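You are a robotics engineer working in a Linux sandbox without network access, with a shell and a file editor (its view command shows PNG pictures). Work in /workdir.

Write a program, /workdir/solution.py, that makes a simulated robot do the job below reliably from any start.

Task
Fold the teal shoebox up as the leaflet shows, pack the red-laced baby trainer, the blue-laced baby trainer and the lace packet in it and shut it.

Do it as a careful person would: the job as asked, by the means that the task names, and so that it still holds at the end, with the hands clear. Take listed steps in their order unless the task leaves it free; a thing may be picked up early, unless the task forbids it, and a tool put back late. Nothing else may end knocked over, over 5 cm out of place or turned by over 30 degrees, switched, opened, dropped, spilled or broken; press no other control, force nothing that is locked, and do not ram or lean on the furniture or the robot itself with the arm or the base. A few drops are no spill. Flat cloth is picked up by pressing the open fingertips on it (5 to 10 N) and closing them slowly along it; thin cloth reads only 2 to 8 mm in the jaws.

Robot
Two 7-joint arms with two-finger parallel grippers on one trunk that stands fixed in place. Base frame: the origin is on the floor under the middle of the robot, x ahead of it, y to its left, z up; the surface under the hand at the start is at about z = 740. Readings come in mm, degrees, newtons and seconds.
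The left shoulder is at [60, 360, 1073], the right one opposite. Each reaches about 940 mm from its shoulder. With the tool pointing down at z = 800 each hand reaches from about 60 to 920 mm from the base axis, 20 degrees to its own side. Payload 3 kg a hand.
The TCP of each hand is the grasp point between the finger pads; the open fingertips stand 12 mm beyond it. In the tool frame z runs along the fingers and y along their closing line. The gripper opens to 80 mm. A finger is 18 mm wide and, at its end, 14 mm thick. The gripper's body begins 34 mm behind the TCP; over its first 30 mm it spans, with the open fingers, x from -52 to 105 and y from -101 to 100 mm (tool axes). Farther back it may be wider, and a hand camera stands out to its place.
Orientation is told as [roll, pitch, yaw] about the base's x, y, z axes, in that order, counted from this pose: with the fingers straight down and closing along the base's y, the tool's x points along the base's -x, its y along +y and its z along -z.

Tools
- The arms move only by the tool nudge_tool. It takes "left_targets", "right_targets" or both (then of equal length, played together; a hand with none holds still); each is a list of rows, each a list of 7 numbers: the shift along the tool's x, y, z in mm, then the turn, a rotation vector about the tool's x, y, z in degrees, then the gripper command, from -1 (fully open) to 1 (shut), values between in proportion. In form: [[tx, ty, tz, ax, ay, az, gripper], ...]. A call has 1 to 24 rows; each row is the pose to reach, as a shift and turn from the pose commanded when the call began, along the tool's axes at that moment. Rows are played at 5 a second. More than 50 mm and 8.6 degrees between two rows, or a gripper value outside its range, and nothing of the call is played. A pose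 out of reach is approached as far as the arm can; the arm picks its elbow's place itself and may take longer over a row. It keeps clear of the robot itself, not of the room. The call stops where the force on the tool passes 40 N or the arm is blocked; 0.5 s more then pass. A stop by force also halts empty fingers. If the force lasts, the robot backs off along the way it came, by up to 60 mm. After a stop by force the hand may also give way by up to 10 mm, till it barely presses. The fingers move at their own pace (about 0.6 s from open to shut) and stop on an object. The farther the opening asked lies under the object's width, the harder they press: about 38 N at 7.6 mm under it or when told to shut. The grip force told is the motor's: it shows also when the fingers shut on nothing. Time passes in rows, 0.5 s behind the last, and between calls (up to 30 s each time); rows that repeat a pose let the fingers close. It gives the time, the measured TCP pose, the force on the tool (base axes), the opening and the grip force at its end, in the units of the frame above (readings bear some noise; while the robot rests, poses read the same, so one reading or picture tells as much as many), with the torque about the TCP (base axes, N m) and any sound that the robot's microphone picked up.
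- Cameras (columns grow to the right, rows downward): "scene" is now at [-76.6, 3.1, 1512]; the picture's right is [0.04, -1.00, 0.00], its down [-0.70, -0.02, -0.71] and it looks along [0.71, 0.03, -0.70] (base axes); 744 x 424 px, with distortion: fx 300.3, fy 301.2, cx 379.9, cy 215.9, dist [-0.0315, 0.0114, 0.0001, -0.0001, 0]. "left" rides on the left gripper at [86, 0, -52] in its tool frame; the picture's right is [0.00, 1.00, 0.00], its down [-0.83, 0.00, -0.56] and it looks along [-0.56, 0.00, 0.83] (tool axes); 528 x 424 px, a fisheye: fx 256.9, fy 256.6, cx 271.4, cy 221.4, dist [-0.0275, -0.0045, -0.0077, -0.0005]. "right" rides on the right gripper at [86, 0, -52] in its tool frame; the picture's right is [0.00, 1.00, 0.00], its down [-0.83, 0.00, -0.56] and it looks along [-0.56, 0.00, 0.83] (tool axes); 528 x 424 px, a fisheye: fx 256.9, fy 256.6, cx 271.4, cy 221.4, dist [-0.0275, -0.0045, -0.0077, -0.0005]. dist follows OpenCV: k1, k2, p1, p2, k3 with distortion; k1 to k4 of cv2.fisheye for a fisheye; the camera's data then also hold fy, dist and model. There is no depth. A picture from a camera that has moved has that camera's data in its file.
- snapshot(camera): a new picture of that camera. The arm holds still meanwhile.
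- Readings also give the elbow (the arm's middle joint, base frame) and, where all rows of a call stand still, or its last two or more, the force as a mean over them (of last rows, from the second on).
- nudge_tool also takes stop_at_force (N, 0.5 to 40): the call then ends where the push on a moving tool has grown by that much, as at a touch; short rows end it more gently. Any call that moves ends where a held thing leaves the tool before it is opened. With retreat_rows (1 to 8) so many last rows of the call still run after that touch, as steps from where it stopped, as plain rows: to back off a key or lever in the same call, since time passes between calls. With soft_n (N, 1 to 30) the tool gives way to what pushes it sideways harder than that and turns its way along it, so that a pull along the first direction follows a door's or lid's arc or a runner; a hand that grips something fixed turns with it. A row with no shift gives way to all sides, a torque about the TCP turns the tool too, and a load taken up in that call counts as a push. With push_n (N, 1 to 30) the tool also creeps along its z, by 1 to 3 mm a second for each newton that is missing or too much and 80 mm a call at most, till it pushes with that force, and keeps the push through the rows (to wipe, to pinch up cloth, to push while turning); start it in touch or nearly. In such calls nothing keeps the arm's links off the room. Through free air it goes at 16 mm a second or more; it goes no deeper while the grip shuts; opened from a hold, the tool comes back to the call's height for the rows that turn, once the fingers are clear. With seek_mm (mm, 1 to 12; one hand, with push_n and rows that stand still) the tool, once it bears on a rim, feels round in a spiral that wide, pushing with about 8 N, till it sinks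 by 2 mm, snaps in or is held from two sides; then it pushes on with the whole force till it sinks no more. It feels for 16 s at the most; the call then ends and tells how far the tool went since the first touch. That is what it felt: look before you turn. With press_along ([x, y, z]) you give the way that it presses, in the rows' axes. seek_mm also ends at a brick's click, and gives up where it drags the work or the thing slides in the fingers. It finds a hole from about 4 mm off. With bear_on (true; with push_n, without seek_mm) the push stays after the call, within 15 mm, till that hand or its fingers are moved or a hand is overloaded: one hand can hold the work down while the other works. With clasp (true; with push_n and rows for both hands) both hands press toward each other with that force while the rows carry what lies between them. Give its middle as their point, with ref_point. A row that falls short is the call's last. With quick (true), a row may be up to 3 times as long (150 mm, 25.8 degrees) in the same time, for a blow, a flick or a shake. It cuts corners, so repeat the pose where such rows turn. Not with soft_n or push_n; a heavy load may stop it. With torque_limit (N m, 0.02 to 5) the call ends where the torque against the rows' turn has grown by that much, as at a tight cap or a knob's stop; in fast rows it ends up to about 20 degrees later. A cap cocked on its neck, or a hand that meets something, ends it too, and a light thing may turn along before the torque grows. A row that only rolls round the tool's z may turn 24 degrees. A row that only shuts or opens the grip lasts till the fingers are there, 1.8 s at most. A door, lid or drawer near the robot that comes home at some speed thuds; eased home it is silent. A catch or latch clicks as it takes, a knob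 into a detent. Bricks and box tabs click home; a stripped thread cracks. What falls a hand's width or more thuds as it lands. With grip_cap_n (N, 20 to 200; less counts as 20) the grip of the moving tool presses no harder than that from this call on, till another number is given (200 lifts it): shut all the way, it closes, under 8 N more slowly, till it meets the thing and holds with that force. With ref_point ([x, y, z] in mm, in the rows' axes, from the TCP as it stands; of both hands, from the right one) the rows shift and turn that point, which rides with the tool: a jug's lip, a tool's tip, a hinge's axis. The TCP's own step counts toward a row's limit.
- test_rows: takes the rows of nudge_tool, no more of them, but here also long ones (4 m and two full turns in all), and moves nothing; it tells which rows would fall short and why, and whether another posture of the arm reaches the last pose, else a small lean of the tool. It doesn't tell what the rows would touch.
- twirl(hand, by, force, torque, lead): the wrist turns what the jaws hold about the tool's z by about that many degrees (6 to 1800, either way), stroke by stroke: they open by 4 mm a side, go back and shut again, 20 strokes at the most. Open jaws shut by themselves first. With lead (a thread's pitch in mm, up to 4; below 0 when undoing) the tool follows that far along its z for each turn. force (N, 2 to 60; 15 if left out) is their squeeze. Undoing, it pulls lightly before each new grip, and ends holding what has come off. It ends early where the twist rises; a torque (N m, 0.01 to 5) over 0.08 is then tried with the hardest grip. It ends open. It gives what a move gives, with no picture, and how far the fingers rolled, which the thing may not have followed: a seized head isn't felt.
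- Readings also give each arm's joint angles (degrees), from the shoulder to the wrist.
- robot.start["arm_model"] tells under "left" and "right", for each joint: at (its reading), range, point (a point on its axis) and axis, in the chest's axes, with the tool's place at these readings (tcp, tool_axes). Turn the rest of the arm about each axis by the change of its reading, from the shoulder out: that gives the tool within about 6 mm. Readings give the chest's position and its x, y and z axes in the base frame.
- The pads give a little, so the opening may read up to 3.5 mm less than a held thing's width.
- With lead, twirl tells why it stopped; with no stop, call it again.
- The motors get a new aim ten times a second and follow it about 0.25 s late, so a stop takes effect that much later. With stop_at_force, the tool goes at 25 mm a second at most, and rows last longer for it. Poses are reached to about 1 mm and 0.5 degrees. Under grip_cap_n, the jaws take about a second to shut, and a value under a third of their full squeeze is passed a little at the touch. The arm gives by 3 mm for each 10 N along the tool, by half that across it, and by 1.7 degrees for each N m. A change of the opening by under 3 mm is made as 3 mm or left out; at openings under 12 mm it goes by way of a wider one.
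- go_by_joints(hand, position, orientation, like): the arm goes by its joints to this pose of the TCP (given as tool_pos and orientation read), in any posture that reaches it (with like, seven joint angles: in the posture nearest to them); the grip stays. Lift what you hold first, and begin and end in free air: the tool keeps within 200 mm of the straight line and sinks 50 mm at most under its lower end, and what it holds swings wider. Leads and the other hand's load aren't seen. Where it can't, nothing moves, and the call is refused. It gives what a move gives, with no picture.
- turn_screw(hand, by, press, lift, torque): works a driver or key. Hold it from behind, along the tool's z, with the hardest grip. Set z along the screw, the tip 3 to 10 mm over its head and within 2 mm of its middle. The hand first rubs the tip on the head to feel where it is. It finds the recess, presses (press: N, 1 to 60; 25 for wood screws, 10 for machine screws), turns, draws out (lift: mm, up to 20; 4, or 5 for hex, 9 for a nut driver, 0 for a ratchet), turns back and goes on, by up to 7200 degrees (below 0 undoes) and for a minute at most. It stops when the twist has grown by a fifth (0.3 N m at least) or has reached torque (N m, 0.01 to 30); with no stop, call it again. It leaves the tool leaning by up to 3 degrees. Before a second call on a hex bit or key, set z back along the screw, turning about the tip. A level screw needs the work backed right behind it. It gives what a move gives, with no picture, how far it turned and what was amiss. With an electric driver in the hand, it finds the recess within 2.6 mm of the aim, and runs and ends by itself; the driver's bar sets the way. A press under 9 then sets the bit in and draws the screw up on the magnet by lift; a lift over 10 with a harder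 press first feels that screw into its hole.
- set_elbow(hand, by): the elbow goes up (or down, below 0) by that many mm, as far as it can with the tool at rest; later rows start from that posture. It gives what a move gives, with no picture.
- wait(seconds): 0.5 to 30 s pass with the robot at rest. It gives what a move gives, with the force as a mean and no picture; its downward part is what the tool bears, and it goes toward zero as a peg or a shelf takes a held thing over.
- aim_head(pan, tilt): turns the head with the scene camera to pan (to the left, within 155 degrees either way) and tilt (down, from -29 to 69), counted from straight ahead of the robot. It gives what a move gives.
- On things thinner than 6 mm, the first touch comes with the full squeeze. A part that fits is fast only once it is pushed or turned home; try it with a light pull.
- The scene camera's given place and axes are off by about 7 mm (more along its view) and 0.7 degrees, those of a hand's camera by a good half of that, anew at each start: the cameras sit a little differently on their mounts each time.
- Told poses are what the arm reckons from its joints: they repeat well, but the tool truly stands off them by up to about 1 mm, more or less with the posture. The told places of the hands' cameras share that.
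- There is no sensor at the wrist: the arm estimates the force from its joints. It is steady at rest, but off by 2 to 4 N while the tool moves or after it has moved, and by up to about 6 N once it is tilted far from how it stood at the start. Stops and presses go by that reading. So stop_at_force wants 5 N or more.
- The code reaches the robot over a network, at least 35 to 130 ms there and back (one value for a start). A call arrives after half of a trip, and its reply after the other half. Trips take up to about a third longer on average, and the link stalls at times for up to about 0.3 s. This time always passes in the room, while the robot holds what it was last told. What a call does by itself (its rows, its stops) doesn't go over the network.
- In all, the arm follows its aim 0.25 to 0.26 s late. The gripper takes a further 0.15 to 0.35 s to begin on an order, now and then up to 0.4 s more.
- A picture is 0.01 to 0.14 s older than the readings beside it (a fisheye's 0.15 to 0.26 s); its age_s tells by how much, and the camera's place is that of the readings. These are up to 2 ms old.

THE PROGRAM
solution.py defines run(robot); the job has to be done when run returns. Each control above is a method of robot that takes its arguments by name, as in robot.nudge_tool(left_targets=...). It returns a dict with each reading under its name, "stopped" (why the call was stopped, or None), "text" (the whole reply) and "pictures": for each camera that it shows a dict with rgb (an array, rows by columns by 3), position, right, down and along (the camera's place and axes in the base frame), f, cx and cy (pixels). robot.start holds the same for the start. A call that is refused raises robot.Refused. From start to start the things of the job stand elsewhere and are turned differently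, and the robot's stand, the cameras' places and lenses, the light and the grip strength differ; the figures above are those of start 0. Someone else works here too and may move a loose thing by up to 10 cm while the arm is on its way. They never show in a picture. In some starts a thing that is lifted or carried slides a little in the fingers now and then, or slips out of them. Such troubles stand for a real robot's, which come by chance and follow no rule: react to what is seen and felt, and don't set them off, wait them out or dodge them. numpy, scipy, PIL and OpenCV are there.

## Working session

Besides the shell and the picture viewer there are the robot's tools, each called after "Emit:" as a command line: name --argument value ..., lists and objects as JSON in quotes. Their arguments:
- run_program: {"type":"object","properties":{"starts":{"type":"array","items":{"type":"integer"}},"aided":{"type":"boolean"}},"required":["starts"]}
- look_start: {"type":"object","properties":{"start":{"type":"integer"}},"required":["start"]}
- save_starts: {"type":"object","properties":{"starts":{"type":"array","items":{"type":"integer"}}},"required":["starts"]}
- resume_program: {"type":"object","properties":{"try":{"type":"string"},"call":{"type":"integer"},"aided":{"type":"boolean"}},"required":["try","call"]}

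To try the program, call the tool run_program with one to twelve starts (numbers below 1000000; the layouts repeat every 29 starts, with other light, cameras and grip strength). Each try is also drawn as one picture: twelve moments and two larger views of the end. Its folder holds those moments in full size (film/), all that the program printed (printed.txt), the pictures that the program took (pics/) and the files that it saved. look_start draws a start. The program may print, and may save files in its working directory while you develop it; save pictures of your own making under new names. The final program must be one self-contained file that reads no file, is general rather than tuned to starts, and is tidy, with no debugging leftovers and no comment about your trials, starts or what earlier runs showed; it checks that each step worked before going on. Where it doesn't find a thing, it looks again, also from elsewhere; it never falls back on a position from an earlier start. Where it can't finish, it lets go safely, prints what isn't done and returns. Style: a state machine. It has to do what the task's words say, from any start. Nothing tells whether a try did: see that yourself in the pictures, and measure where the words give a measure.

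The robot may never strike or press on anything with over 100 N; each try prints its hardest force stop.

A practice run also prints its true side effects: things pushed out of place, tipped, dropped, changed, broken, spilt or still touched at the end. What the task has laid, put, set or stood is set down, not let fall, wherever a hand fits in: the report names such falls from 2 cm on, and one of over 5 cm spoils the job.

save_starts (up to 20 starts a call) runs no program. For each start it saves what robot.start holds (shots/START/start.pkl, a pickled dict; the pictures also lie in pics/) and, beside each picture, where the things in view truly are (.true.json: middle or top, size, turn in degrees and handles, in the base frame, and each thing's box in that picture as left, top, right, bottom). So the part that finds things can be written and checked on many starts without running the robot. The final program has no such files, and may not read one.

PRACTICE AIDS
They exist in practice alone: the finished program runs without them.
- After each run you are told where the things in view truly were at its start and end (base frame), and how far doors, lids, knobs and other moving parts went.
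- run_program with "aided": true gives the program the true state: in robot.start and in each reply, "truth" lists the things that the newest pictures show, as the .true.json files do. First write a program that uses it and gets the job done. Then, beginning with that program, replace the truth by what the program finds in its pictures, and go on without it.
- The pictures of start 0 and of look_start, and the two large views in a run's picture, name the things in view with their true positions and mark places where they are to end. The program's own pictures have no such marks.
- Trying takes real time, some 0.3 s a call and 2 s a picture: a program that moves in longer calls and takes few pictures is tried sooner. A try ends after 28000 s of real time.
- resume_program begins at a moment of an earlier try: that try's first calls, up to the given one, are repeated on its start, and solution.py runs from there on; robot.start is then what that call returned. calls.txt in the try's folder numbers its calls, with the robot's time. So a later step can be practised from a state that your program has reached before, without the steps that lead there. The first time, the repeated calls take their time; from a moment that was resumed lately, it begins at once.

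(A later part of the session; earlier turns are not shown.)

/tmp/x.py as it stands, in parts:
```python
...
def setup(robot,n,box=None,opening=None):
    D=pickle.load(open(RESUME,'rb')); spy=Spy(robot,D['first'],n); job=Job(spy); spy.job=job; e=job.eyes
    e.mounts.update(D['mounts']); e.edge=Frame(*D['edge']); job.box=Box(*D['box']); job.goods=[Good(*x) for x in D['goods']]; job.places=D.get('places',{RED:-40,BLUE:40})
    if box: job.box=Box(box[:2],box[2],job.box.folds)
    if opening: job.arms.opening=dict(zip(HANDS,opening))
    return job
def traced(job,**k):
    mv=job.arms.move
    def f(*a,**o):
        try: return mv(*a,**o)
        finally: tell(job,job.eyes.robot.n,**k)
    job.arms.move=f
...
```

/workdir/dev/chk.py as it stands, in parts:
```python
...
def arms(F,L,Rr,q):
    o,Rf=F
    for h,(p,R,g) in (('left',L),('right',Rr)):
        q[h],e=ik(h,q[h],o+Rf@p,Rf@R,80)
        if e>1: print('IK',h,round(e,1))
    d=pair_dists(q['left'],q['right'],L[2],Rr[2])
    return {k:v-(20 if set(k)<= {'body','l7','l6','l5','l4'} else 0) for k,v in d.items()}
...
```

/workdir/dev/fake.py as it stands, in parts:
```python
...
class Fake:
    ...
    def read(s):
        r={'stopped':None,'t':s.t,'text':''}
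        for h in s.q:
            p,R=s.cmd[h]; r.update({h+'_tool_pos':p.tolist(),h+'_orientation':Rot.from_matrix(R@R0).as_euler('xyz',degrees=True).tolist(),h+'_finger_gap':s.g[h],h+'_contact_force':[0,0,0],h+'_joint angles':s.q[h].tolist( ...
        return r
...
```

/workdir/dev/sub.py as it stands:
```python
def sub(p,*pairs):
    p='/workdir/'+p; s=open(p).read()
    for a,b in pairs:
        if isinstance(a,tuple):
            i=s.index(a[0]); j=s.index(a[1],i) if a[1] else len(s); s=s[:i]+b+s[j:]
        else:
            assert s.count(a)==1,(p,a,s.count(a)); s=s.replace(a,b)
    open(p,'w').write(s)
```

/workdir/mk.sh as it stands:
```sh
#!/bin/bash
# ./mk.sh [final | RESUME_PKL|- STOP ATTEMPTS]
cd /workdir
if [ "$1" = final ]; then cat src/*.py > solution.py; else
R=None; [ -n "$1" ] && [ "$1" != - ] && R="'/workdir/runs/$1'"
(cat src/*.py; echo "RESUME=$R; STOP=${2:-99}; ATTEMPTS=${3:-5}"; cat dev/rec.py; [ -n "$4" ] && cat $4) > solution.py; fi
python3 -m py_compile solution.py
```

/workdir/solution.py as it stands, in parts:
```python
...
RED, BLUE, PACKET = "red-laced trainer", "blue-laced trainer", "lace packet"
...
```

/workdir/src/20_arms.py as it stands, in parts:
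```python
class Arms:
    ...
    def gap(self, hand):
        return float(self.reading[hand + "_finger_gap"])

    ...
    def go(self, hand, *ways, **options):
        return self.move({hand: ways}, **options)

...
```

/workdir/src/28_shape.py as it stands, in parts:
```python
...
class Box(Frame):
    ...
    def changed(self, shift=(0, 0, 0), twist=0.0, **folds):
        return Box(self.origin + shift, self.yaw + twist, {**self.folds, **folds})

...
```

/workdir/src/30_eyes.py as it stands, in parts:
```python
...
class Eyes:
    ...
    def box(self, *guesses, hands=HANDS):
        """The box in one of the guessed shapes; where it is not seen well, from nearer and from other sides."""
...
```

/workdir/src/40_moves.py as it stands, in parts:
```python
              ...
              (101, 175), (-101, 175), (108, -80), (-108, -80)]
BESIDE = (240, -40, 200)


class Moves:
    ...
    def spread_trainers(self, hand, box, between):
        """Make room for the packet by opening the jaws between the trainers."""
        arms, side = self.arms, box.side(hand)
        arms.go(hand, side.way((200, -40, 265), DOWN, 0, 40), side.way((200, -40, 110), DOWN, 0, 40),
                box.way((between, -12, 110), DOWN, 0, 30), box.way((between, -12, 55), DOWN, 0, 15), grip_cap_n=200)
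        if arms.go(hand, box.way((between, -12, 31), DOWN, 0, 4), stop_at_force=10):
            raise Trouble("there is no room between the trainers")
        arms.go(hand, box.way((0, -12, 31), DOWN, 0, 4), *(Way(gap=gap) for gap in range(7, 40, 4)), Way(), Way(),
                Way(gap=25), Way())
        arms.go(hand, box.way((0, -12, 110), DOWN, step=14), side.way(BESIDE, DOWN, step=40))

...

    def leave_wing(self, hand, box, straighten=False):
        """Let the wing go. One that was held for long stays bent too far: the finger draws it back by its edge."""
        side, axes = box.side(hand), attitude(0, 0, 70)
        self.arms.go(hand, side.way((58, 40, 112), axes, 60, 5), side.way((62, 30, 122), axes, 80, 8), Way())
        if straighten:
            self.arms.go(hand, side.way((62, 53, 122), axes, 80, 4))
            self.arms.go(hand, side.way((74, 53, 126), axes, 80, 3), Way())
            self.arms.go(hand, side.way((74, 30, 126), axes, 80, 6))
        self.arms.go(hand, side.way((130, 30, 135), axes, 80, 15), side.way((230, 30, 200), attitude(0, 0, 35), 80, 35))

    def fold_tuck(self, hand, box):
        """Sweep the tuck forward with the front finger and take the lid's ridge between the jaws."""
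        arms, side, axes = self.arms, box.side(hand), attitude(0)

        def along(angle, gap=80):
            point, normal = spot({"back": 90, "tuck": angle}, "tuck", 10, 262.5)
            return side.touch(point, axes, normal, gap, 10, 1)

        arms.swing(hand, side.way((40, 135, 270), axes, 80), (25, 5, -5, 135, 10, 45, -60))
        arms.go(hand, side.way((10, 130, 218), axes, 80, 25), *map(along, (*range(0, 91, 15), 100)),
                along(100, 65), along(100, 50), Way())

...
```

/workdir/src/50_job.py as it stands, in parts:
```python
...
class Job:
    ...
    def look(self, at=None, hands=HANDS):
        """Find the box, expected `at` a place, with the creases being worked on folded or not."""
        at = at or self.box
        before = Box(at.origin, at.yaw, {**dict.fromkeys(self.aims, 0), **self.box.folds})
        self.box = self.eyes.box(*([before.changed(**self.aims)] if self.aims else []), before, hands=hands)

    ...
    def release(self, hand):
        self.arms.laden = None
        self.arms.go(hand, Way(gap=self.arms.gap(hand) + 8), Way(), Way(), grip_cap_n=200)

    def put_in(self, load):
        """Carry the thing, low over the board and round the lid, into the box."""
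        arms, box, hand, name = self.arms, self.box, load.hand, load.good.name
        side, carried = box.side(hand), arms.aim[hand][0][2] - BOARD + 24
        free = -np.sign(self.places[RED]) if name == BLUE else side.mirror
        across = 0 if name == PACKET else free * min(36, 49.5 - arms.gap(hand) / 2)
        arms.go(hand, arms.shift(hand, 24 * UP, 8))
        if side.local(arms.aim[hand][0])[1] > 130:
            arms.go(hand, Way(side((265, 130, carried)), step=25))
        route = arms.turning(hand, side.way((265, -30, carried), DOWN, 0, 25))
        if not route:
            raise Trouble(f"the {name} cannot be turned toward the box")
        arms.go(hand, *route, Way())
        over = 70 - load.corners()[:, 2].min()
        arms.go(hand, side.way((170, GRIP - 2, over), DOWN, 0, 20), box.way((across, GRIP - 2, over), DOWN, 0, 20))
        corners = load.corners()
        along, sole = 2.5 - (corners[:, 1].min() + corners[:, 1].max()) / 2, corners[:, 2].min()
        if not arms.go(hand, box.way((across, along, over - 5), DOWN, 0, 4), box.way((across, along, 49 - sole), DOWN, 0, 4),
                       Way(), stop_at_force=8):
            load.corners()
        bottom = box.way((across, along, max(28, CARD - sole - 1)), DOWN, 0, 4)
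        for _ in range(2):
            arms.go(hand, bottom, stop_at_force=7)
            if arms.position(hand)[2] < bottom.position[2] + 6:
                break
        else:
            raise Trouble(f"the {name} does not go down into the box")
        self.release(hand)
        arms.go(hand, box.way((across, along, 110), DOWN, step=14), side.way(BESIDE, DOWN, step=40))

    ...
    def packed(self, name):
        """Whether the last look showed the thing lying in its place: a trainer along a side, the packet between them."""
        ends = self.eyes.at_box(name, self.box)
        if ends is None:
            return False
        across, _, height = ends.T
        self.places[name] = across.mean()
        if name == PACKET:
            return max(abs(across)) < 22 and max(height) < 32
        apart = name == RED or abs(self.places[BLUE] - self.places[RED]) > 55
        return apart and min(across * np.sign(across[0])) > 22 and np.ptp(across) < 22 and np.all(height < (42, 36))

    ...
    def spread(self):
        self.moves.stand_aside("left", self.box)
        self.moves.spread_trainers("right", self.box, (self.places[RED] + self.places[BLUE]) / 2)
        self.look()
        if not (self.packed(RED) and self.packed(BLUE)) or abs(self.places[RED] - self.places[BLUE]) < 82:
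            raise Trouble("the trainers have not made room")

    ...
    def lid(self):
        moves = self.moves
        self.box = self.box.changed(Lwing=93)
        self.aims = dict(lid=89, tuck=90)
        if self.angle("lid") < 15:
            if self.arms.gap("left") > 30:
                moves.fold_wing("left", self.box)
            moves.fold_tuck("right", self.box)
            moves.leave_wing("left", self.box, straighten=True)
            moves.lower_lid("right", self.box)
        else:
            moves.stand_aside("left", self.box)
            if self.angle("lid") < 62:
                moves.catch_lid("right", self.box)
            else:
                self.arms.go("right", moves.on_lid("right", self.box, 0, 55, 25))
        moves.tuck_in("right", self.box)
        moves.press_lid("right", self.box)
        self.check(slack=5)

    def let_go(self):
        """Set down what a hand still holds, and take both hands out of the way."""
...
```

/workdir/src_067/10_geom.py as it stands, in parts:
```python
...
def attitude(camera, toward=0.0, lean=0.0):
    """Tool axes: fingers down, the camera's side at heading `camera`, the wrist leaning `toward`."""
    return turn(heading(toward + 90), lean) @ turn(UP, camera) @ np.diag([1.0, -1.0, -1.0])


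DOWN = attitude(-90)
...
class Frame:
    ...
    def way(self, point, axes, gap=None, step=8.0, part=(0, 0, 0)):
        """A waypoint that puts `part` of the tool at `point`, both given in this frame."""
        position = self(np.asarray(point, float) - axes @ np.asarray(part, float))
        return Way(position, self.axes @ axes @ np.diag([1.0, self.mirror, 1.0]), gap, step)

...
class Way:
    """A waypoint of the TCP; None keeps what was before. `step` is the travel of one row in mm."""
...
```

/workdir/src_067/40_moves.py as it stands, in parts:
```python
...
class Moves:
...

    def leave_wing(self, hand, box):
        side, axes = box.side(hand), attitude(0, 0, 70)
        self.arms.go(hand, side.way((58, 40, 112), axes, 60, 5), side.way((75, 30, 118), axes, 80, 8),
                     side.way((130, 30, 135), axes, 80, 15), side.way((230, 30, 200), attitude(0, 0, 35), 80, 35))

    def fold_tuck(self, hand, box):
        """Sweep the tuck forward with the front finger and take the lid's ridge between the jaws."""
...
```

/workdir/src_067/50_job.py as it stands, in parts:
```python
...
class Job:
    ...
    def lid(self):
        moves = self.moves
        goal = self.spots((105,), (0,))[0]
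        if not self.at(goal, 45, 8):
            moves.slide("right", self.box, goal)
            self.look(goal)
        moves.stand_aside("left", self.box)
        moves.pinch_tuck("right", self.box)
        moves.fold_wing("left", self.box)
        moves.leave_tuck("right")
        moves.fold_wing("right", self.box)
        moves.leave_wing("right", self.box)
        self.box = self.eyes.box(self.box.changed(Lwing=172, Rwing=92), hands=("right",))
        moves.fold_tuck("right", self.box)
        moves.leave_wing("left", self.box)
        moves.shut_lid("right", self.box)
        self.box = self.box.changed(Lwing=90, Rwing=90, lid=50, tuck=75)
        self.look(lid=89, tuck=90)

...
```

```bash
cd /workdir && cat > /tmp/s.py <<'E'
exec(open('/workdir/dev/sub.py').read())
sub('src/40_moves.py',
(('    def leave_wing(','    def fold_tuck('),'''    def leave_wing(self, hand, box):
        side, axes = box.side(hand), attitude(0, 0, 70)
        self.arms.go(hand, side.way((58, 40, 112), axes, 60, 5), side.way((75, 30, 118), axes, 80, 8),
                     side.way((130, 30, 135), axes, 80, 15), side.way((230, 30, 200), attitude(0, 0, 35), 80, 35))

'''),
('''box.way((0, -12, 31), DOWN, 0, 4), *(Way(gap=gap) for gap in range(7, 40, 4)), Way(), Way(),
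                Way(gap=25), Way())
        arms.go(hand, box.way((0, -12, 110)''','''box.way((AISLE, -12, 31), DOWN, 0, 4), *(Way(gap=gap) for gap in range(7, 36, 4)), Way(), Way(),
                Way(gap=22), Way())
        arms.go(hand, box.way((AISLE, -12, 110)'''),
('BESIDE = (240, -40, 200)\n','BESIDE = (240, -40, 200)\nAISLE = 3.0         # the packet lies so far to the right, as the left wing, held longer, leans in more\n'))
sub('src/50_job.py',
('moves.leave_wing("left", self.box, straighten=True)','moves.leave_wing("left", self.box)'),
('across = 0 if name == PACKET','across = AISLE if name == PACKET'),
('Way(gap=self.arms.gap(hand) + 8)','Way(gap=self.arms.gap(hand) + 7)'),
('self.places[BLUE]) < 82','self.places[BLUE]) < 80'),
('return max(abs(across)) < 22 and','return max(abs(across - AISLE)) < 22 and'))
E
python3 /tmp/s.py
cat > /tmp/e.py <<'E'
def run(robot):
    job=setup(robot,463); m=job.moves
    job.box=job.box.changed(Lwing=93,Rwing=92); job.aims=dict(lid=89,tuck=90)
    job.let_go(); job.look()
    traced(job,cams=('scene',),names=('lid','tuck','Lwing','Rwing'))
    job.lid()
E
cat dev/trace.py /tmp/e.py > /tmp/x.py; ./mk.sh 068_start2/state_420.pkl 99 1 /tmp/x.py; tail -3 runs/074_start2/calls.txt | cut -c1-200
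```

```text
479 796.5 s snapshot
480 796.5 s snapshot
481 796.7 s snapshot
```

Emit:
resume_program --try "074_start2" --call 481 --aided true

```text
start 2: the program crashed; ended at 822 s after 28 calls; force stops 0; side effects: none; picture: runs/075_start2/film.png
truly, at the start (base frame, mm): teal shoebox middle [637.0, -75.0, 747.0], turned 47.0 degrees; red-laced baby trainer middle [750.0, 226.0, 766.0], turned -160.0 degrees; teal shoebox inside top [634.0, -72.0, 748.0], turned 47.0 degrees; blue-laced baby trainer middle [749.0, -272.0, 766.0], turned 107.0 degrees; lace packet middle [470.0, -310.0, 755.0], turned 5.0 degrees; teal shoebox left inner wall middle [516.0, -202.0, 747.0], turned to -0.0 degrees (shut 90.0, open 0.0); teal shoebox left wall top middle [537.0, -180.0, 747.0], turned to -0.0 degrees (shut 90.0, open 0.0); teal shoebox left front ear middle [623.0, -210.0, 747.0], turned to -0.0 degrees (shut 90.0, open 0.0); teal shoebox left outer wall middle [558.0, -158.0, 747.0], turned to 0.0 degrees (shut 90.0, open 0.0); teal shoebox left back ear middle [503.0, -96.0, 747.0], turned to 0.0 degrees (shut 90.0, open 0.0); teal shoebox right lid wing middle [582.0, 113.0, 747.0], turned to 0.0 degrees (shut 90.0, open 0.0); teal shoebox tuck flap middle [457.0, 96.0, 747.0], turned to 0.0 degrees (shut 90.0, open 0.0); teal shoebox lid middle [515.0, 41.0, 747.0], turned to 0.0 degrees (shut 90.0, open 0.0); teal shoebox front wall middle [698.0, -133.0, 747.0], turned to 0.0 degrees (shut 90.0, open 0.0); teal shoebox back wall middle [576.0, -17.0, 747.0], turned to -0.0 degrees (shut 90.0, open 0.0); teal shoebox right back ear middle [651.0, 60.0, 747.0], turned to 0.0 degrees (shut 90.0, open 0.0)
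truly, at the end (base frame, mm): teal shoebox middle [537.0, 18.0, 747.0], turned -88.0 degrees; blue-laced baby trainer middle [539.0, -29.0, 768.0], turned -90.0 degrees; lace packet middle [540.0, 21.0, 757.0], turned 90.0 degrees; teal shoebox left lid wing middle [530.0, 97.0, 818.0], turned to 88.0 degrees (shut 90.0, open 0.0); teal shoebox right lid wing middle [535.0, -58.0, 818.0], turned to 92.5 degrees (shut 90.0, open 0.0); teal shoebox tuck flap middle [476.0, 16.0, 859.0], turned to 46.8 degrees (shut 90.0, open 0.0); teal shoebox left wall top middle [534.0, 102.0, 804.0], turned to 88.7 degrees (shut 90.0, open 0.0); teal shoebox right wall top middle [540.0, -65.0, 804.0], turned to 88.4 degrees (shut 90.0, open 0.0); teal shoebox lid middle [546.0, 19.0, 835.0], turned to 54.9 degrees (shut 90.0, open 0.0); teal shoebox left outer wall middle [534.0, 104.0, 776.0], turned to 89.6 degrees (shut 90.0, open 0.0); teal shoebox right outer wall middle [540.0, -67.0, 776.0], turned to 89.5 degrees (shut 90.0, open 0.0); teal shoebox front wall middle [481.0, 17.0, 775.0], turned to 91.0 degrees (shut 90.0, open 0.0); packing kit board middle [614.0, 3.0, 743.0], turned -90.0 degrees
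truly, parts that move: teal shoebox left inner wall turns from 90 (shut) to 0 (open) degrees: -0 at the start, -0 to 91.6 on the way, 91.5 at the end; teal shoebox left wall top turns from 90 (shut) to 0 (open) degrees: -0 at the start, -0 to 88.8 on the way, 88.7 at the end; teal shoebox left front ear turns from 90 (shut) to 0 (open) degrees: -0 at the start, -0 to -0 on the way, -0 at the end; teal shoebox left outer wall turns from 90 (shut) to 0 (open) degrees: 0 at the start, 0 to 89.6 on the way, 89.6 at the end; teal shoebox left back ear turns from 90 (shut) to 0 (open) degrees: 0 at the start, 0 to 0 on the way, 0 at the end; teal shoebox right lid wing turns from 90 (shut) to 0 (open) degrees: 0 at the start, 0 to 172 on the way, 92.5 at the end; teal shoebox tuck flap turns from 90 (shut) to 0 (open) degrees: 0 at the start, -0.5 to 99.9 on the way, 46.8 at the end; teal shoebox lid turns from 90 (shut) to 0 (open) degrees: 0 at the start, -1.5 to 87.7 on the way, 54.9 at the end
  box 465 [516.  19.] -87.3 ('err', [-0.0, 0.1], -0.3) m0.038 lid=54/53 tuck=50/49 back=91 Lwing=93/88 Rwing=32/92
>> 466 ([0.0, 0.0], 0, 0) Lwing=88.5 lid=53.1 Rwing=92.5 tuck=48.7 |l[-251,2,266]F[2,0,1]g80.0 |r[140,-15,264]F[0,1,-1]g80.0 clicks 0
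>> 467 ([1.0, 21.0], -1, 0) Lwing=88.5 lid=61.8 Rwing=92.5 tuck=64.5 |l[-250,3,266]F[0,1,1]g80.0 |r[11,-15,106]F[0,1,-1]g55.1 clicks 0
>> 468 ([1.0, 23.0], -1, 0) Lwing=88.5 lid=74.6 Rwing=92.5 tuck=59.5 |l[-250,3,266]F[0,1,1]g80.0 |r[10,-18,89]F[1,3,-2]g55.0 clicks 0
>> 469 ([1.0, 21.0], -1, 0) Lwing=88.5 lid=74.6 Rwing=92.5 tuck=59.4 |l[-250,3,266]F[0,1,1]g80.0 |r[10,-26,88]F[0,2,-1]g70.1 clicks 0
>> 470 ([1.0, 21.0], -1, 0) Lwing=88.0 lid=87.5 Rwing=92.5 tuck=51.6 |l[-250,2,266]F[0,1,1]g80.0 |r[10,-30,73]F[-2,0,5]g70.0 clicks 0
>> 471 ([1.0, 21.0], -1, 0) Lwing=88.0 lid=87.5 Rwing=92.5 tuck=49.4 |l[-250,2,266]F[0,1,1]g80.0 |r[10,-30,72]F[-3,-1,7]g69.8 clicks 0
>> 472 ([1.0, 21.0], -1, 0) Lwing=88.0 lid=87.6 Rwing=92.5 tuck=47.2 |l[-250,2,266]F[0,1,1]g80.0 |r[10,-30,72]F[-4,0,9]g69.7 clicks 0
>> 473 ([1.0, 21.0], -1, 0) Lwing=88.0 lid=87.7 Rwing=92.5 tuck=44.9 |l[-250,2,266]F[0,1,1]g80.0 |r[10,-30,72]F[-5,-1,11]g69.6 clicks 0
>> 474 ([2.0, 21.0], -1, 0) Lwing=88.0 lid=54.9 Rwing=92.5 tuck=46.8 |l[-250,3,266]F[1,1,0]g80.0 |r[240,-41,200]F[-1,1,-2]g80.0 clicks 0
>> 476 ([2.0, 21.0], -1, 0) Lwing=88.0 lid=54.9 Rwing=92.5 tuck=46.8 |l[-250,3,266]F[1,2,1]g80.0 |r[140,-7,265]F[0,2,-3]g80.0 clicks 0
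>> 478 ([2.0, 21.0], -1, 0) Lwing=88.0 lid=54.9 Rwing=92.5 tuck=46.8 |l[-139,7,264]F[1,0,1]g80.0 |r[140,-6,265]F[0,1,-3]g80.0 clicks 0
  box 480 [537.  18.] -88.1 ('err', [-0.3, -0.2], -0.1) m0.038 lid=55/55 tuck=47/47 back=91 Lwing=93/88 Rwing=31/92
Traceback (most recent call last):
  File "solution.py", line 1640, in run
    job.lid()
    ~~~~~~~^^
  File "solution.py", line 1453, in lid
    self.check(slack=5)
    ~~~~~~~~~~^^^^^^^^^
  File "solution.py", line 1154, in check
    raise Trouble(f"the crease '{name}' is not folded far enough")
<run_path>.Trouble: the crease 'lid' is not folded far enough
```

```bash
cd /workdir; ./mk.sh - 99 5
```

```text
(no output)
```

Emit:
run_program --starts '[1,6,10,15,20,26]' --aided true

```text
start 1: the program ran to its end; ended at 775 s after 467 calls; force stops 1, the hardest at 40 N; side effects: baby shoe l was dropped, not set down; red-laced baby trainer was let fall 6 cm into its place; picture: runs/076_start1/film.png
truly, at the start (base frame, mm): teal shoebox middle [559.0, 24.0, 747.0], turned -116.0 degrees; red-laced baby trainer middle [659.0, 279.0, 766.0], turned -90.0 degrees; teal shoebox inside top [562.0, 22.0, 748.0], turned -116.0 degrees; blue-laced baby trainer middle [701.0, -269.0, 766.0], turned -38.0 degrees; lace packet middle [560.0, -399.0, 755.0], turned 98.0 degrees; teal shoebox left inner wall middle [636.0, 182.0, 747.0], turned to -0.0 degrees (shut 90.0, open 0.0); teal shoebox left wall top middle [623.0, 154.0, 747.0], turned to -0.0 degrees (shut 90.0, open 0.0); teal shoebox left outer wall middle [609.0, 127.0, 747.0], turned to 0.0 degrees (shut 90.0, open 0.0); teal shoebox left back ear middle [681.0, 84.0, 747.0], turned to 0.0 degrees (shut 90.0, open 0.0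); teal shoebox left front ear middle [532.0, 158.0, 747.0], turned to -0.0 degrees (shut 90.0, open 0.0); teal shoebox right inner wall middle [481.0, -133.0, 747.0], turned to -0.0 degrees (shut 90.0, open 0.0); teal shoebox right wall top middle [494.0, -106.0, 747.0], turned to -0.0 degrees (shut 90.0, open 0.0); teal shoebox left lid wing middle [754.0, 38.0, 747.0], turned to 0.0 degrees (shut 90.0, open 0.0); teal shoebox right back ear middle [585.0, -109.0, 747.0], turned to 0.0 degrees (shut 90.0, open 0.0); teal shoebox right outer wall middle [508.0, -78.0, 747.0], turned to 0.0 degrees (shut 90.0, open 0.0); teal shoebox back wall middle [634.0, -13.0, 747.0], turned to -0.0 degrees (shut 90.0, open 0.0)
truly, at the end (base frame, mm): teal shoebox middle [505.0, -161.0, 747.0], turned -90.0 degrees; red-laced baby trainer middle [510.0, -134.0, 767.0], turned 45.0 degrees; teal shoebox inside top [509.0, -161.0, 748.0], turned -90.0 degrees; blue-laced baby trainer middle [702.0, -269.0, 766.0], turned -38.0 degrees; lace packet middle [561.0, -399.0, 755.0], turned 98.0 degrees; teal shoebox tuck flap middle [560.0, -161.0, 939.0], turned to 1.3 degrees (shut 90.0, open 0.0); teal shoebox lid middle [561.0, -161.0, 859.0], turned to 1.0 degrees (shut 90.0, open 0.0); teal shoebox right lid wing middle [560.0, -260.0, 861.0], turned to 1.3 degrees (shut 90.0, open 0.0); teal shoebox left lid wing middle [561.0, -63.0, 861.0], turned to -0.0 degrees (shut 90.0, open 0.0); teal shoebox right wall top middle [505.0, -245.0, 804.0], turned to 87.1 degrees (shut 90.0, open 0.0); teal shoebox back wall middle [561.0, -161.0, 776.0], turned to 89.4 degrees (shut 90.0, open 0.0); teal shoebox right inner wall middle [505.0, -243.0, 776.0], turned to 93.3 degrees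 (shut 90.0, open 0.0); teal shoebox right outer wall middle [505.0, -248.0, 776.0], turned to 89.6 degrees (shut 90.0, open 0.0); teal shoebox left wall top middle [505.0, -78.0, 804.0], turned to 88.7 degrees (shut 90.0, open 0.0); teal shoebox front wall middle [449.0, -162.0, 775.0], turned to 90.2 degrees (shut 90.0, open 0.0); teal shoebox left outer wall middle [505.0, -75.0, 776.0], turned to 89.5 degrees (shut 90.0, open 0.0)
truly, parts that move: teal shoebox left inner wall turns from 90 (shut) to 0 (open) degrees: -0 at the start, -0 to 106.2 on the way, 91.2 at the end; teal shoebox left wall top turns from 90 (shut) to 0 (open) degrees: -0 at the start, -0.1 to 103.6 on the way, 88.7 at the end; teal shoebox left outer wall turns from 90 (shut) to 0 (open) degrees: 0 at the start, -4 to 90.5 on the way, 89.5 at the end; teal shoebox left back ear turns from 90 (shut) to 0 (open) degrees: 0 at the start, -32 to 162.3 on the way, 89.5 at the end; teal shoebox left front ear turns from 90 (shut) to 0 (open) degrees: -0 at the start, -0 to 172 on the way, 89.5 at the end; teal shoebox right inner wall turns from 90 (shut) to 0 (open) degrees: -0 at the start, -0 to 105.5 on the way, 93.3 at the end; teal shoebox right wall top turns from 90 (shut) to 0 (open) degrees: -0 at the start, -0.1 to 101.2 on the way, 87.1 at the end; teal shoebox left lid wing turns from 90 (shut) to 0 (open) degrees: 0 at the start, 0 to 0 on the way, -0 at the end
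A push on the wall ends early: the arm was stopped: stopped in row 1 (right hand): the force on the tool passed its limit at 40 N (the readings are from after the stop); the commanded pose is now the measured one.
Trying to pack the red-laced trainer: the thing has slipped out of the fingers.
Trying to pack the red-laced trainer: the red-laced trainer does not lie in its place.
Trying to pack the red-laced trainer: the red-laced trainer does not lie in its place.
Trying to pack the red-laced trainer: the red-laced trainer does not lie in its place.
Trying to pack the red-laced trainer: the red-laced trainer is not to be seen.
Not done: pack the red-laced trainer; pack the blue-laced trainer; make room between the trainers; pack the lace packet; fold the wings in; shut the lid.

start 6: the program ran to its end; ended at 786 s after 467 calls; force stops 0; side effects: baby shoe l was dropped, not set down; red-laced baby trainer was let fall 21 cm into its place; picture: runs/076_start6/film.png
truly, at the start (base frame, mm): teal shoebox middle [651.0, 24.0, 747.0], turned 150.0 degrees; red-laced baby trainer middle [772.0, 232.0, 766.0], turned 84.0 degrees; teal shoebox inside top [649.0, 21.0, 748.0], turned 150.0 degrees; blue-laced baby trainer middle [790.0, -248.0, 766.0], turned 127.0 degrees; lace packet middle [508.0, -299.0, 755.0], turned -1.0 degrees; teal shoebox tuck flap middle [526.0, -190.0, 747.0], turned to 0.0 degrees (shut 90.0, open 0.0); teal shoebox right front ear middle [600.0, 150.0, 747.0], turned to -0.0 degrees (shut 90.0, open 0.0); teal shoebox left lid wing middle [651.0, -172.0, 747.0], turned to 0.0 degrees (shut 90.0, open 0.0); teal shoebox front wall middle [694.0, 97.0, 747.0], turned to 0.0 degrees (shut 90.0, open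 0.0); teal shoebox lid middle [567.0, -121.0, 747.0], turned to 0.0 degrees (shut 90.0, open 0.0); teal shoebox right outer wall middle [553.0, 82.0, 747.0], turned to 0.0 degrees (shut 90.0, open 0.0); teal shoebox right wall top middle [526.0, 98.0, 747.0], turned to -0.0 degrees (shut 90.0, open 0.0); teal shoebox right inner wall middle [500.0, 113.0, 747.0], turned to -0.0 degrees (shut 90.0, open 0.0); packing kit board middle [659.0, 14.0, 743.0], turned -91.0 degrees; teal shoebox left back ear middle [703.0, -102.0, 747.0], turned to 0.0 degrees (shut 90.0, open 0.0); teal shoebox right lid wing middle [480.0, -72.0, 747.0], turned to 0.0 degrees (shut 90.0, open 0.0)
truly, at the end (base frame, mm): teal shoebox middle [530.0, -62.0, 747.0], turned -88.0 degrees; red-laced baby trainer middle [546.0, 164.0, 762.0], turned 162.0 degrees; teal shoebox inside top [534.0, -62.0, 748.0], turned -88.0 degrees; blue-laced baby trainer middle [791.0, -248.0, 766.0], turned 127.0 degrees; lace packet middle [508.0, -299.0, 755.0], turned -1.0 degrees; teal shoebox left lid wing middle [580.0, 39.0, 861.0], turned to 0.0 degrees (shut 90.0, open 0.0); teal shoebox tuck flap middle [581.0, -60.0, 939.0], turned to 0.5 degrees (shut 90.0, open 0.0); teal shoebox left wall top middle [527.0, 22.0, 804.0], turned to 88.0 degrees (shut 90.0, open 0.0); teal shoebox lid middle [585.0, -60.0, 859.0], turned to 3.2 degrees (shut 90.0, open 0.0); teal shoebox left outer wall middle [527.0, 24.0, 776.0], turned to 89.5 degrees (shut 90.0, open 0.0); teal shoebox left inner wall middle [527.0, 19.0, 776.0], turned to 91.7 degrees (shut 90.0, open 0.0); packing kit board middle [660.0, 14.0, 743.0], turned -91.0 degrees; teal shoebox left front ear middle [496.0, 20.0, 774.0], turned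 to 89.5 degrees (shut 90.0, open 0.0); teal shoebox back wall middle [587.0, -60.0, 776.0], turned to 89.4 degrees (shut 90.0, open 0.0); teal shoebox right lid wing middle [588.0, -159.0, 861.0], turned to 1.3 degrees (shut 90.0, open 0.0); teal shoebox front wall middle [475.0, -65.0, 775.0], turned to 90.0 degrees (shut 90.0, open 0.0)
truly, parts that move: teal shoebox tuck flap turns from 90 (shut) to 0 (open) degrees: 0 at the start, 0 to 2.9 on the way, 0.5 at the end; teal shoebox right front ear turns from 90 (shut) to 0 (open) degrees: -0 at the start, -0 to 172 on the way, 89.5 at the end; teal shoebox left lid wing turns from 90 (shut) to 0 (open) degrees: 0 at the start, 0 to 0 on the way, 0 at the end; teal shoebox front wall turns from 90 (shut) to 0 (open) degrees: 0 at the start, 0 to 124.8 on the way, 90 at the end; teal shoebox lid turns from 90 (shut) to 0 (open) degrees: 0 at the start, 0 to 14.7 on the way, 3.2 at the end; teal shoebox right outer wall turns from 90 (shut) to 0 (open) degrees: 0 at the start, -2.4 to 90.5 on the way, 89.5 at the end; teal shoebox right wall top turns from 90 (shut) to 0 (open) degrees: -0 at the start, -0.1 to 99.9 on the way, 88.2 at the end; teal shoebox right inner wall turns from 90 (shut) to 0 (open) degrees: -0 at the start, -0 to 98.4 on the way, 91.1 at the end
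Trying to pack the red-laced trainer: the red-laced trainer does not lie in its place.
Trying to pack the red-laced trainer: the red-laced trainer is no longer where it was.
Trying to pack the red-laced trainer: the red-laced trainer is not to be seen.
Trying to pack the red-laced trainer: the red-laced trainer is no longer where it was.
Trying to pack the red-laced trainer: the red-laced trainer is no longer where it was.
Not done: pack the red-laced trainer; pack the blue-laced trainer; make room between the trainers; pack the lace packet; fold the wings in; shut the lid.

start 10: the program ran to its end; ended at 763 s after 474 calls; force stops 0; side effects: none; picture: runs/076_start10/film.png
truly, at the start (base frame, mm): teal shoebox middle [619.0, -70.0, 747.0], turned 24.0 degrees; red-laced baby trainer middle [750.0, 168.0, 766.0], turned 95.0 degrees; teal shoebox inside top [617.0, -67.0, 748.0], turned 24.0 degrees; blue-laced baby trainer middle [704.0, -309.0, 766.0], turned -90.0 degrees; lace packet middle [450.0, -325.0, 755.0], turned -131.0 degrees; teal shoebox right lid wing middle [640.0, 125.0, 747.0], turned to 0.0 degrees (shut 90.0, open 0.0); teal shoebox lid middle [550.0, 83.0, 747.0], turned to 0.0 degrees (shut 90.0, open 0.0); teal shoebox tuck flap middle [518.0, 156.0, 747.0], turned to 0.0 degrees (shut 90.0, open 0.0); teal shoebox back wall middle [584.0, 7.0, 747.0], turned to -0.0 degrees (shut 90.0, open 0.0); teal shoebox right back ear middle [684.0, 50.0, 747.0], turned to 0.0 degrees (shut 90.0, open 0.0); teal shoebox left lid wing middle [459.0, 45.0, 747.0], turned to 0.0 degrees (shut 90.0, open 0.0); packing kit board middle [612.0, -49.0, 743.0], turned -89.0 degrees; teal shoebox left front ear middle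 [554.0, -190.0, 747.0], turned to -0.0 degrees (shut 90.0, open 0.0); teal shoebox left back ear middle [486.0, -38.0, 747.0], turned to 0.0 degrees (shut 90.0, open 0.0); teal shoebox right outer wall middle [723.0, -24.0, 747.0], turned to 0.0 degrees (shut 90.0, open 0.0); teal shoebox right wall top middle [751.0, -11.0, 747.0], turned to -0.0 degrees (shut 90.0, open 0.0)
truly, at the end (base frame, mm): teal shoebox middle [521.0, 150.0, 747.0], turned -89.0 degrees; red-laced baby trainer middle [520.0, 191.0, 768.0], turned -91.0 degrees; teal shoebox inside top [525.0, 151.0, 748.0], turned -89.0 degrees; blue-laced baby trainer middle [492.0, 116.0, 794.0], turned 171.0 degrees; lace packet middle [454.0, -323.0, 755.0], turned -131.0 degrees; teal shoebox tuck flap middle [575.0, 151.0, 939.0], turned to 1.1 degrees (shut 90.0, open 0.0); teal shoebox left lid wing middle [575.0, 250.0, 861.0], turned to 0.0 degrees (shut 90.0, open 0.0); teal shoebox lid middle [577.0, 151.0, 859.0], turned to 1.5 degrees (shut 90.0, open 0.0); teal shoebox right lid wing middle [578.0, 53.0, 861.0], turned to 1.2 degrees (shut 90.0, open 0.0); teal shoebox left wall top middle [520.0, 234.0, 804.0], turned to 88.3 degrees (shut 90.0, open 0.0); teal shoebox back wall middle [578.0, 151.0, 776.0], turned to 89.4 degrees (shut 90.0, open 0.0); teal shoebox left inner wall middle [520.0, 232.0, 776.0], turned to 92.1 degrees (shut 90.0, open 0.0); teal shoebox left outer wall middle [520.0, 236.0, 776.0], turned to 89.6 degrees (shut 90.0, open 0.0); teal shoebox right wall top middle [523.0, 67.0, 804.0], turned to 87.8 degrees (shut 90.0, open 0.0); teal shoebox front wall middle [465.0, 150.0, 775.0], turned to 89.8 degrees (shut 90.0, open 0.0); teal shoebox right outer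 wall middle [523.0, 64.0, 776.0], turned to 89.5 degrees (shut 90.0, open 0.0)
truly, parts that move: teal shoebox right lid wing turns from 90 (shut) to 0 (open) degrees: 0 at the start, 0 to 9.3 on the way, 1.2 at the end; teal shoebox lid turns from 90 (shut) to 0 (open) degrees: 0 at the start, 0 to 12.2 on the way, 1.5 at the end; teal shoebox tuck flap turns from 90 (shut) to 0 (open) degrees: 0 at the start, 0 to 4 on the way, 1.1 at the end; teal shoebox back wall turns from 90 (shut) to 0 (open) degrees: -0 at the start, -0.1 to 155.1 on the way, 89.4 at the end; teal shoebox right back ear turns from 90 (shut) to 0 (open) degrees: 0 at the start, -30.2 to 163.1 on the way, 89.5 at the end; teal shoebox left lid wing turns from 90 (shut) to 0 (open) degrees: 0 at the start, 0 to 0 on the way, 0 at the end; teal shoebox left front ear turns from 90 (shut) to 0 (open) degrees: -0 at the start, -0 to 172 on the way, 89.5 at the end; teal shoebox left back ear turns from 90 (shut) to 0 (open) degrees: 0 at the start, -30.2 to 163.5 on the way, 89.5 at the end
Trying to pack the blue-laced trainer: the blue-laced trainer does not lie in its place.
Trying to pack the blue-laced trainer: the fingers have met the blue-laced trainer too early.
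Trying to pack the blue-laced trainer: the blue-laced trainer does not lie in its place.
Trying to pack the blue-laced trainer: the blue-laced trainer is no longer where it was.
Trying to pack the blue-laced trainer: the blue-laced trainer is not to be seen.
Not done: pack the blue-laced trainer; make room between the trainers; pack the lace packet; fold the wings in; shut the lid.

start 15: the program ran to its end; ended at 841 s after 492 calls; force stops 0; side effects: baby shoe l was dropped, not set down; red-laced baby trainer was let fall 24 cm into its place; picture: runs/076_start15/film.png
truly, at the start (base frame, mm): teal shoebox middle [649.0, 63.0, 747.0], turned 160.0 degrees; red-laced baby trainer middle [703.0, 267.0, 766.0], turned -26.0 degrees; teal shoebox inside top [648.0, 59.0, 748.0], turned 160.0 degrees; blue-laced baby trainer middle [808.0, -276.0, 766.0], turned 139.0 degrees; lace packet middle [682.0, -329.0, 755.0], turned 151.0 degrees; teal shoebox right front ear middle [576.0, 178.0, 747.0], turned to -0.0 degrees (shut 90.0, open 0.0); teal shoebox tuck flap middle [564.0, -170.0, 747.0], turned to 0.0 degrees (shut 90.0, open 0.0); teal shoebox right wall top middle [512.0, 113.0, 747.0], turned to -0.0 degrees (shut 90.0, open 0.0); teal shoebox left lid wing middle [684.0, -130.0, 747.0], turned to 0.0 degrees (shut 90.0, open 0.0); teal shoebox right inner wall middle [484.0, 123.0, 747.0], turned to -0.0 degrees (shut 90.0, open 0.0); teal shoebox right outer wall middle [541.0, 102.0, 747.0], turned to 0.0 degrees (shut 90.0, open 0.0); teal shoebox lid middle [592.0, -95.0, 747.0], turned to 0.0 degrees (shut 90.0, open 0.0); teal shoebox front wall middle [678.0, 142.0, 747.0], turned to 0.0 degrees (shut 90.0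, open 0.0); teal shoebox right back ear middle [519.0, 22.0, 747.0], turned to 0.0 degrees (shut 90.0, open 0.0); teal shoebox left back ear middle [722.0, -52.0, 747.0], turned to 0.0 degrees (shut 90.0, open 0.0); teal shoebox right lid wing middle [498.0, -63.0, 747.0], turned to 0.0 degrees (shut 90.0, open 0.0)
truly, at the end (base frame, mm): teal shoebox middle [552.0, -70.0, 747.0], turned -94.0 degrees; red-laced baby trainer middle [606.0, 100.0, 762.0], turned 177.0 degrees; teal shoebox inside top [556.0, -70.0, 748.0], turned -94.0 degrees; blue-laced baby trainer middle [808.0, -276.0, 766.0], turned 139.0 degrees; lace packet middle [683.0, -329.0, 755.0], turned 151.0 degrees; teal shoebox left lid wing middle [613.0, 25.0, 861.0], turned to 0.0 degrees (shut 90.0, open 0.0); teal shoebox tuck flap middle [601.0, -74.0, 939.0], turned to 3.1 degrees (shut 90.0, open 0.0); teal shoebox left wall top middle [558.0, 14.0, 804.0], turned to 87.8 degrees (shut 90.0, open 0.0); teal shoebox right lid wing middle [598.0, -172.0, 861.0], turned to 1.4 degrees (shut 90.0, open 0.0); teal shoebox left outer wall middle [559.0, 16.0, 776.0], turned to 89.5 degrees (shut 90.0, open 0.0); teal shoebox left inner wall middle [558.0, 11.0, 776.0], turned to 91.5 degrees (shut 90.0, open 0.0); teal shoebox lid middle [606.0, -74.0, 859.0], turned to 3.3 degrees (shut 90.0, open 0.0); packing kit board middle [661.0, 25.0, 743.0], turned -90.0 degrees; teal shoebox back wall middle [608.0, -74.0, 776.0], turned to 89.4 degrees (shut 90.0, open 0.0); teal shoebox right back ear middle [577.0, -156.0, 774.0], turned to 89.5 degrees (shut 90.0, open 0.0); teal shoebox right wall top middle [546.0, -153.0, 804.0], turned to 88.2 degrees (shut 90.0, open 0.0)
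truly, parts that move: teal shoebox right front ear turns from 90 (shut) to 0 (open) degrees: -0 at the start, -0 to 172 on the way, 89.5 at the end; teal shoebox tuck flap turns from 90 (shut) to 0 (open) degrees: 0 at the start, 0 to 3.3 on the way, 3.1 at the end; teal shoebox right wall top turns from 90 (shut) to 0 (open) degrees: -0 at the start, -0.1 to 101.1 on the way, 88.2 at the end; teal shoebox left lid wing turns from 90 (shut) to 0 (open) degrees: 0 at the start, 0 to 0 on the way, 0 at the end; teal shoebox right inner wall turns from 90 (shut) to 0 (open) degrees: -0 at the start, -0 to 104.7 on the way, 92.3 at the end; teal shoebox right outer wall turns from 90 (shut) to 0 (open) degrees: 0 at the start, -4.1 to 90.5 on the way, 89.6 at the end; teal shoebox lid turns from 90 (shut) to 0 (open) degrees: 0 at the start, 0 to 13.7 on the way, 3.3 at the end; teal shoebox front wall turns from 90 (shut) to 0 (open) degrees: 0 at the start, 0 to 125.8 on the way, 89.9 at the end
Trying to pack the red-laced trainer: the red-laced trainer does not lie in its place.
Trying to pack the red-laced trainer: the red-laced trainer does not lie in its place.
Trying to pack the red-laced trainer: the red-laced trainer is no longer where it was.
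Trying to pack the red-laced trainer: the red-laced trainer is no longer where it was.
Trying to pack the red-laced trainer: the red-laced trainer is no longer where it was.
Not done: pack the red-laced trainer; pack the blue-laced trainer; make room between the trainers; pack the lace packet; fold the wings in; shut the lid.

start 20: the program ran to its end; ended at 757 s after 464 calls; force stops 0; side effects: baby shoe l was dropped, not set down; red-laced baby trainer was let fall 18 cm into its place; picture: runs/076_start20/film.png
truly, at the start (base frame, mm): teal shoebox middle [609.0, 64.0, 747.0], turned -75.0 degrees; red-laced baby trainer middle [784.0, 314.0, 766.0], turned -95.0 degrees; teal shoebox inside top [612.0, 65.0, 748.0], turned -75.0 degrees; blue-laced baby trainer middle [792.0, -215.0, 766.0], turned 92.0 degrees; lace packet middle [682.0, -303.0, 755.0], turned -3.0 degrees; teal shoebox left back ear middle [660.0, 190.0, 747.0], turned to 0.0 degrees (shut 90.0, open 0.0); teal shoebox left inner wall middle [563.0, 234.0, 747.0], turned to -0.0 degrees (shut 90.0, open 0.0); teal shoebox left wall top middle [571.0, 204.0, 747.0], turned to -0.0 degrees (shut 90.0, open 0.0); teal shoebox left outer wall middle [579.0, 175.0, 747.0], turned to 0.0 degrees (shut 90.0, open 0.0); teal shoebox left lid wing middle [746.0, 204.0, 747.0], turned to 0.0 degrees (shut 90.0, open 0.0); teal shoebox right inner wall middle [655.0, -105.0, 747.0], turned to -0.0 degrees (shut 90.0, open 0.0); teal shoebox back wall middle [690.0, 86.0, 747.0], turned to -0.0 degrees (shut 90.0, open 0.0); teal shoebox left front ear middle [500.0, 147.0, 747.0], turned to -0.0 degrees (shut 90.0, open 0.0); teal shoebox right wall top middle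 [647.0, -76.0, 747.0], turned to -0.0 degrees (shut 90.0, open 0.0); teal shoebox lid middle [771.0, 108.0, 747.0], turned to 0.0 degrees (shut 90.0, open 0.0); teal shoebox right outer wall middle [639.0, -46.0, 747.0], turned to 0.0 degrees (shut 90.0, open 0.0)
truly, at the end (base frame, mm): teal shoebox middle [539.0, -108.0, 747.0], turned -100.0 degrees; red-laced baby trainer middle [528.0, -74.0, 768.0], turned -153.0 degrees; teal shoebox inside top [543.0, -109.0, 748.0], turned -100.0 degrees; blue-laced baby trainer middle [793.0, -215.0, 766.0], turned 92.0 degrees; lace packet middle [683.0, -303.0, 755.0], turned -3.0 degrees; teal shoebox tuck flap middle [593.0, -118.0, 939.0], turned to 1.3 degrees (shut 90.0, open 0.0); teal shoebox right lid wing middle [576.0, -215.0, 861.0], turned to 1.4 degrees (shut 90.0, open 0.0); teal shoebox lid middle [594.0, -118.0, 859.0], turned to 1.1 degrees (shut 90.0, open 0.0); teal shoebox left lid wing middle [612.0, -21.0, 861.0], turned to -0.8 degrees (shut 90.0, open 0.0); teal shoebox right wall top middle [524.0, -191.0, 804.0], turned to 86.7 degrees (shut 90.0, open 0.0); teal shoebox back wall middle [594.0, -118.0, 776.0], turned to 89.4 degrees (shut 90.0, open 0.0); teal shoebox right inner wall middle [525.0, -188.0, 776.0], turned to 92.6 degrees (shut 90.0, open 0.0); teal shoebox right outer wall middle [524.0, -193.0, 776.0], turned to 89.5 degrees (shut 90.0, open 0.0); teal shoebox left wall top middle [554.0, -26.0, 804.0], turned to 89.1 degrees (shut 90.0, open 0.0); teal shoebox left inner wall middle [553.0, -28.0, 776.0], turned to 90.2 degrees (shut 90.0, open 0.0); teal shoebox front wall middle [484.0, -98.0, 775.0], turned to 90.1 degrees (shut 90.0, open 0.0)
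truly, parts that move: teal shoebox left back ear turns from 90 (shut) to 0 (open) degrees: 0 at the start, -28 to 163.7 on the way, 89.5 at the end; teal shoebox left inner wall turns from 90 (shut) to 0 (open) degrees: -0 at the start, -0 to 96.4 on the way, 90.2 at the end; teal shoebox left wall top turns from 90 (shut) to 0 (open) degrees: -0 at the start, -0.1 to 103.4 on the way, 89.1 at the end; teal shoebox left outer wall turns from 90 (shut) to 0 (open) degrees: 0 at the start, -2.2 to 90.5 on the way, 89.5 at the end; teal shoebox left lid wing turns from 90 (shut) to 0 (open) degrees: 0 at the start, -0.8 to 0 on the way, -0.8 at the end; teal shoebox right inner wall turns from 90 (shut) to 0 (open) degrees: -0 at the start, -0 to 104.8 on the way, 92.6 at the end; teal shoebox back wall turns from 90 (shut) to 0 (open) degrees: -0 at the start, -0.1 to 154.3 on the way, 89.4 at the end; teal shoebox left front ear turns from 90 (shut) to 0 (open) degrees: -0 at the start, -0 to 172 on the way, 89.5 at the end
Trying to pack the red-laced trainer: the red-laced trainer does not lie in its place.
Trying to pack the red-laced trainer: the thing has slipped out of the fingers.
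Trying to pack the red-laced trainer: the red-laced trainer does not lie in its place.
Trying to pack the red-laced trainer: the red-laced trainer is not to be seen.
Trying to pack the red-laced trainer: the red-laced trainer is not to be seen.
Not done: pack the red-laced trainer; pack the blue-laced trainer; make room between the trainers; pack the lace packet; fold the wings in; shut the lid.

start 26: the program ran to its end; ended at 976 s after 586 calls; force stops 0; side effects: baby shoe r was dropped, not set down; red-laced baby trainer was let fall 4 cm into its place; blue-laced baby trainer was let fall 15 cm into its place; picture: runs/076_start26/film.png
truly, at the start (base frame, mm): teal shoebox middle [547.0, -50.0, 747.0], turned -107.0 degrees; red-laced baby trainer middle [724.0, 145.0, 766.0], turned -145.0 degrees; teal shoebox inside top [551.0, -51.0, 748.0], turned -107.0 degrees; blue-laced baby trainer middle [749.0, -357.0, 766.0], turned 147.0 degrees; lace packet middle [641.0, -285.0, 755.0], turned -71.0 degrees; teal shoebox left inner wall middle [599.0, 118.0, 747.0], turned to -0.0 degrees (shut 90.0, open 0.0); teal shoebox left wall top middle [590.0, 89.0, 747.0], turned to -0.0 degrees (shut 90.0, open 0.0); teal shoebox left outer wall middle [581.0, 59.0, 747.0], turned to 0.0 degrees (shut 90.0, open 0.0); teal shoebox left back ear middle [659.0, 29.0, 747.0], turned to 0.0 degrees (shut 90.0, open 0.0); teal shoebox left front ear middle [500.0, 78.0, 747.0], turned to -0.0 degrees (shut 90.0, open 0.0); teal shoebox right inner wall middle [495.0, -218.0, 747.0], turned to -0.0 degrees (shut 90.0, open 0.0); teal shoebox left lid wing middle [739.0, -6.0, 747.0], turned to 0.0 degrees (shut 90.0, open 0.0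); teal shoebox right wall top middle [504.0, -189.0, 747.0], turned to -0.0 degrees (shut 90.0, open 0.0); teal shoebox right outer wall middle [513.0, -159.0, 747.0], turned to 0.0 degrees (shut 90.0, open 0.0); teal shoebox right front ear middle [436.0, -128.0, 747.0], turned to -0.0 degrees (shut 90.0, open 0.0); teal shoebox back wall middle [628.0, -75.0, 747.0], turned to -0.0 degrees (shut 90.0, open 0.0)
truly, at the end (base frame, mm): teal shoebox middle [524.0, -149.0, 747.0], turned -91.0 degrees; red-laced baby trainer middle [523.0, -111.0, 768.0], turned -91.0 degrees; teal shoebox inside top [528.0, -149.0, 748.0], turned -91.0 degrees; blue-laced baby trainer middle [546.0, -80.0, 816.0], turned -24.0 degrees; lace packet middle [642.0, -285.0, 755.0], turned -71.0 degrees; teal shoebox left lid wing middle [584.0, -50.0, 861.0], turned to -1.5 degrees (shut 90.0, open 0.0); teal shoebox tuck flap middle [581.0, -149.0, 939.0], turned to 3.5 degrees (shut 90.0, open 0.0); teal shoebox right lid wing middle [580.0, -248.0, 861.0], turned to 1.3 degrees (shut 90.0, open 0.0); teal shoebox left wall top middle [525.0, -65.0, 804.0], turned to 89.1 degrees (shut 90.0, open 0.0); teal shoebox lid middle [582.0, -149.0, 859.0], turned to 0.2 degrees (shut 90.0, open 0.0); teal shoebox left outer wall middle [525.0, -63.0, 776.0], turned to 89.6 degrees (shut 90.0, open 0.0); teal shoebox left inner wall middle [525.0, -67.0, 776.0], turned to 91.2 degrees (shut 90.0, open 0.0); teal shoebox right wall top middle [523.0, -232.0, 804.0], turned to 86.9 degrees (shut 90.0, open 0.0); teal shoebox right outer wall middle [523.0, -235.0, 776.0], turned to 89.6 degrees (shut 90.0, open 0.0); teal shoebox right inner wall middle [523.0, -230.0, 776.0], turned to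 93.1 degrees (shut 90.0, open 0.0); teal shoebox right front ear middle [492.0, -232.0, 774.0], turned to 89.5 degrees (shut 90.0, open 0.0)
truly, parts that move: teal shoebox left inner wall turns from 90 (shut) to 0 (open) degrees: -0 at the start, -0 to 96.6 on the way, 91.2 at the end; teal shoebox left wall top turns from 90 (shut) to 0 (open) degrees: -0 at the start, -0.1 to 103.7 on the way, 89.1 at the end; teal shoebox left outer wall turns from 90 (shut) to 0 (open) degrees: 0 at the start, -3.5 to 90.5 on the way, 89.6 at the end; teal shoebox left back ear turns from 90 (shut) to 0 (open) degrees: 0 at the start, -34.8 to 162.7 on the way, 89.5 at the end; teal shoebox left front ear turns from 90 (shut) to 0 (open) degrees: -0 at the start, -0 to 172 on the way, 89.5 at the end; teal shoebox right inner wall turns from 90 (shut) to 0 (open) degrees: -0 at the start, -0 to 108.2 on the way, 93.1 at the end; teal shoebox left lid wing turns from 90 (shut) to 0 (open) degrees: 0 at the start, -4.4 to 0 on the way, -1.5 at the end; teal shoebox right wall top turns from 90 (shut) to 0 (open) degrees: -0 at the start, -0.1 to 94.4 on the way, 86.9 at the end
Trying to pack the red-laced trainer: the red-laced trainer does not lie in its place.
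Trying to pack the blue-laced trainer: the blue-laced trainer does not lie in its place.
Trying to pack the blue-laced trainer: the blue-laced trainer does not lie in its place.
Trying to pack the blue-laced trainer: the blue-laced trainer does not lie in its place.
Trying to pack the blue-laced trainer: the blue-laced trainer is not to be seen.
Trying to pack the blue-laced trainer: the blue-laced trainer is no longer where it was.
Not done: pack the blue-laced trainer; make room between the trainers; pack the lace packet; fold the wings in; shut the lid.
```

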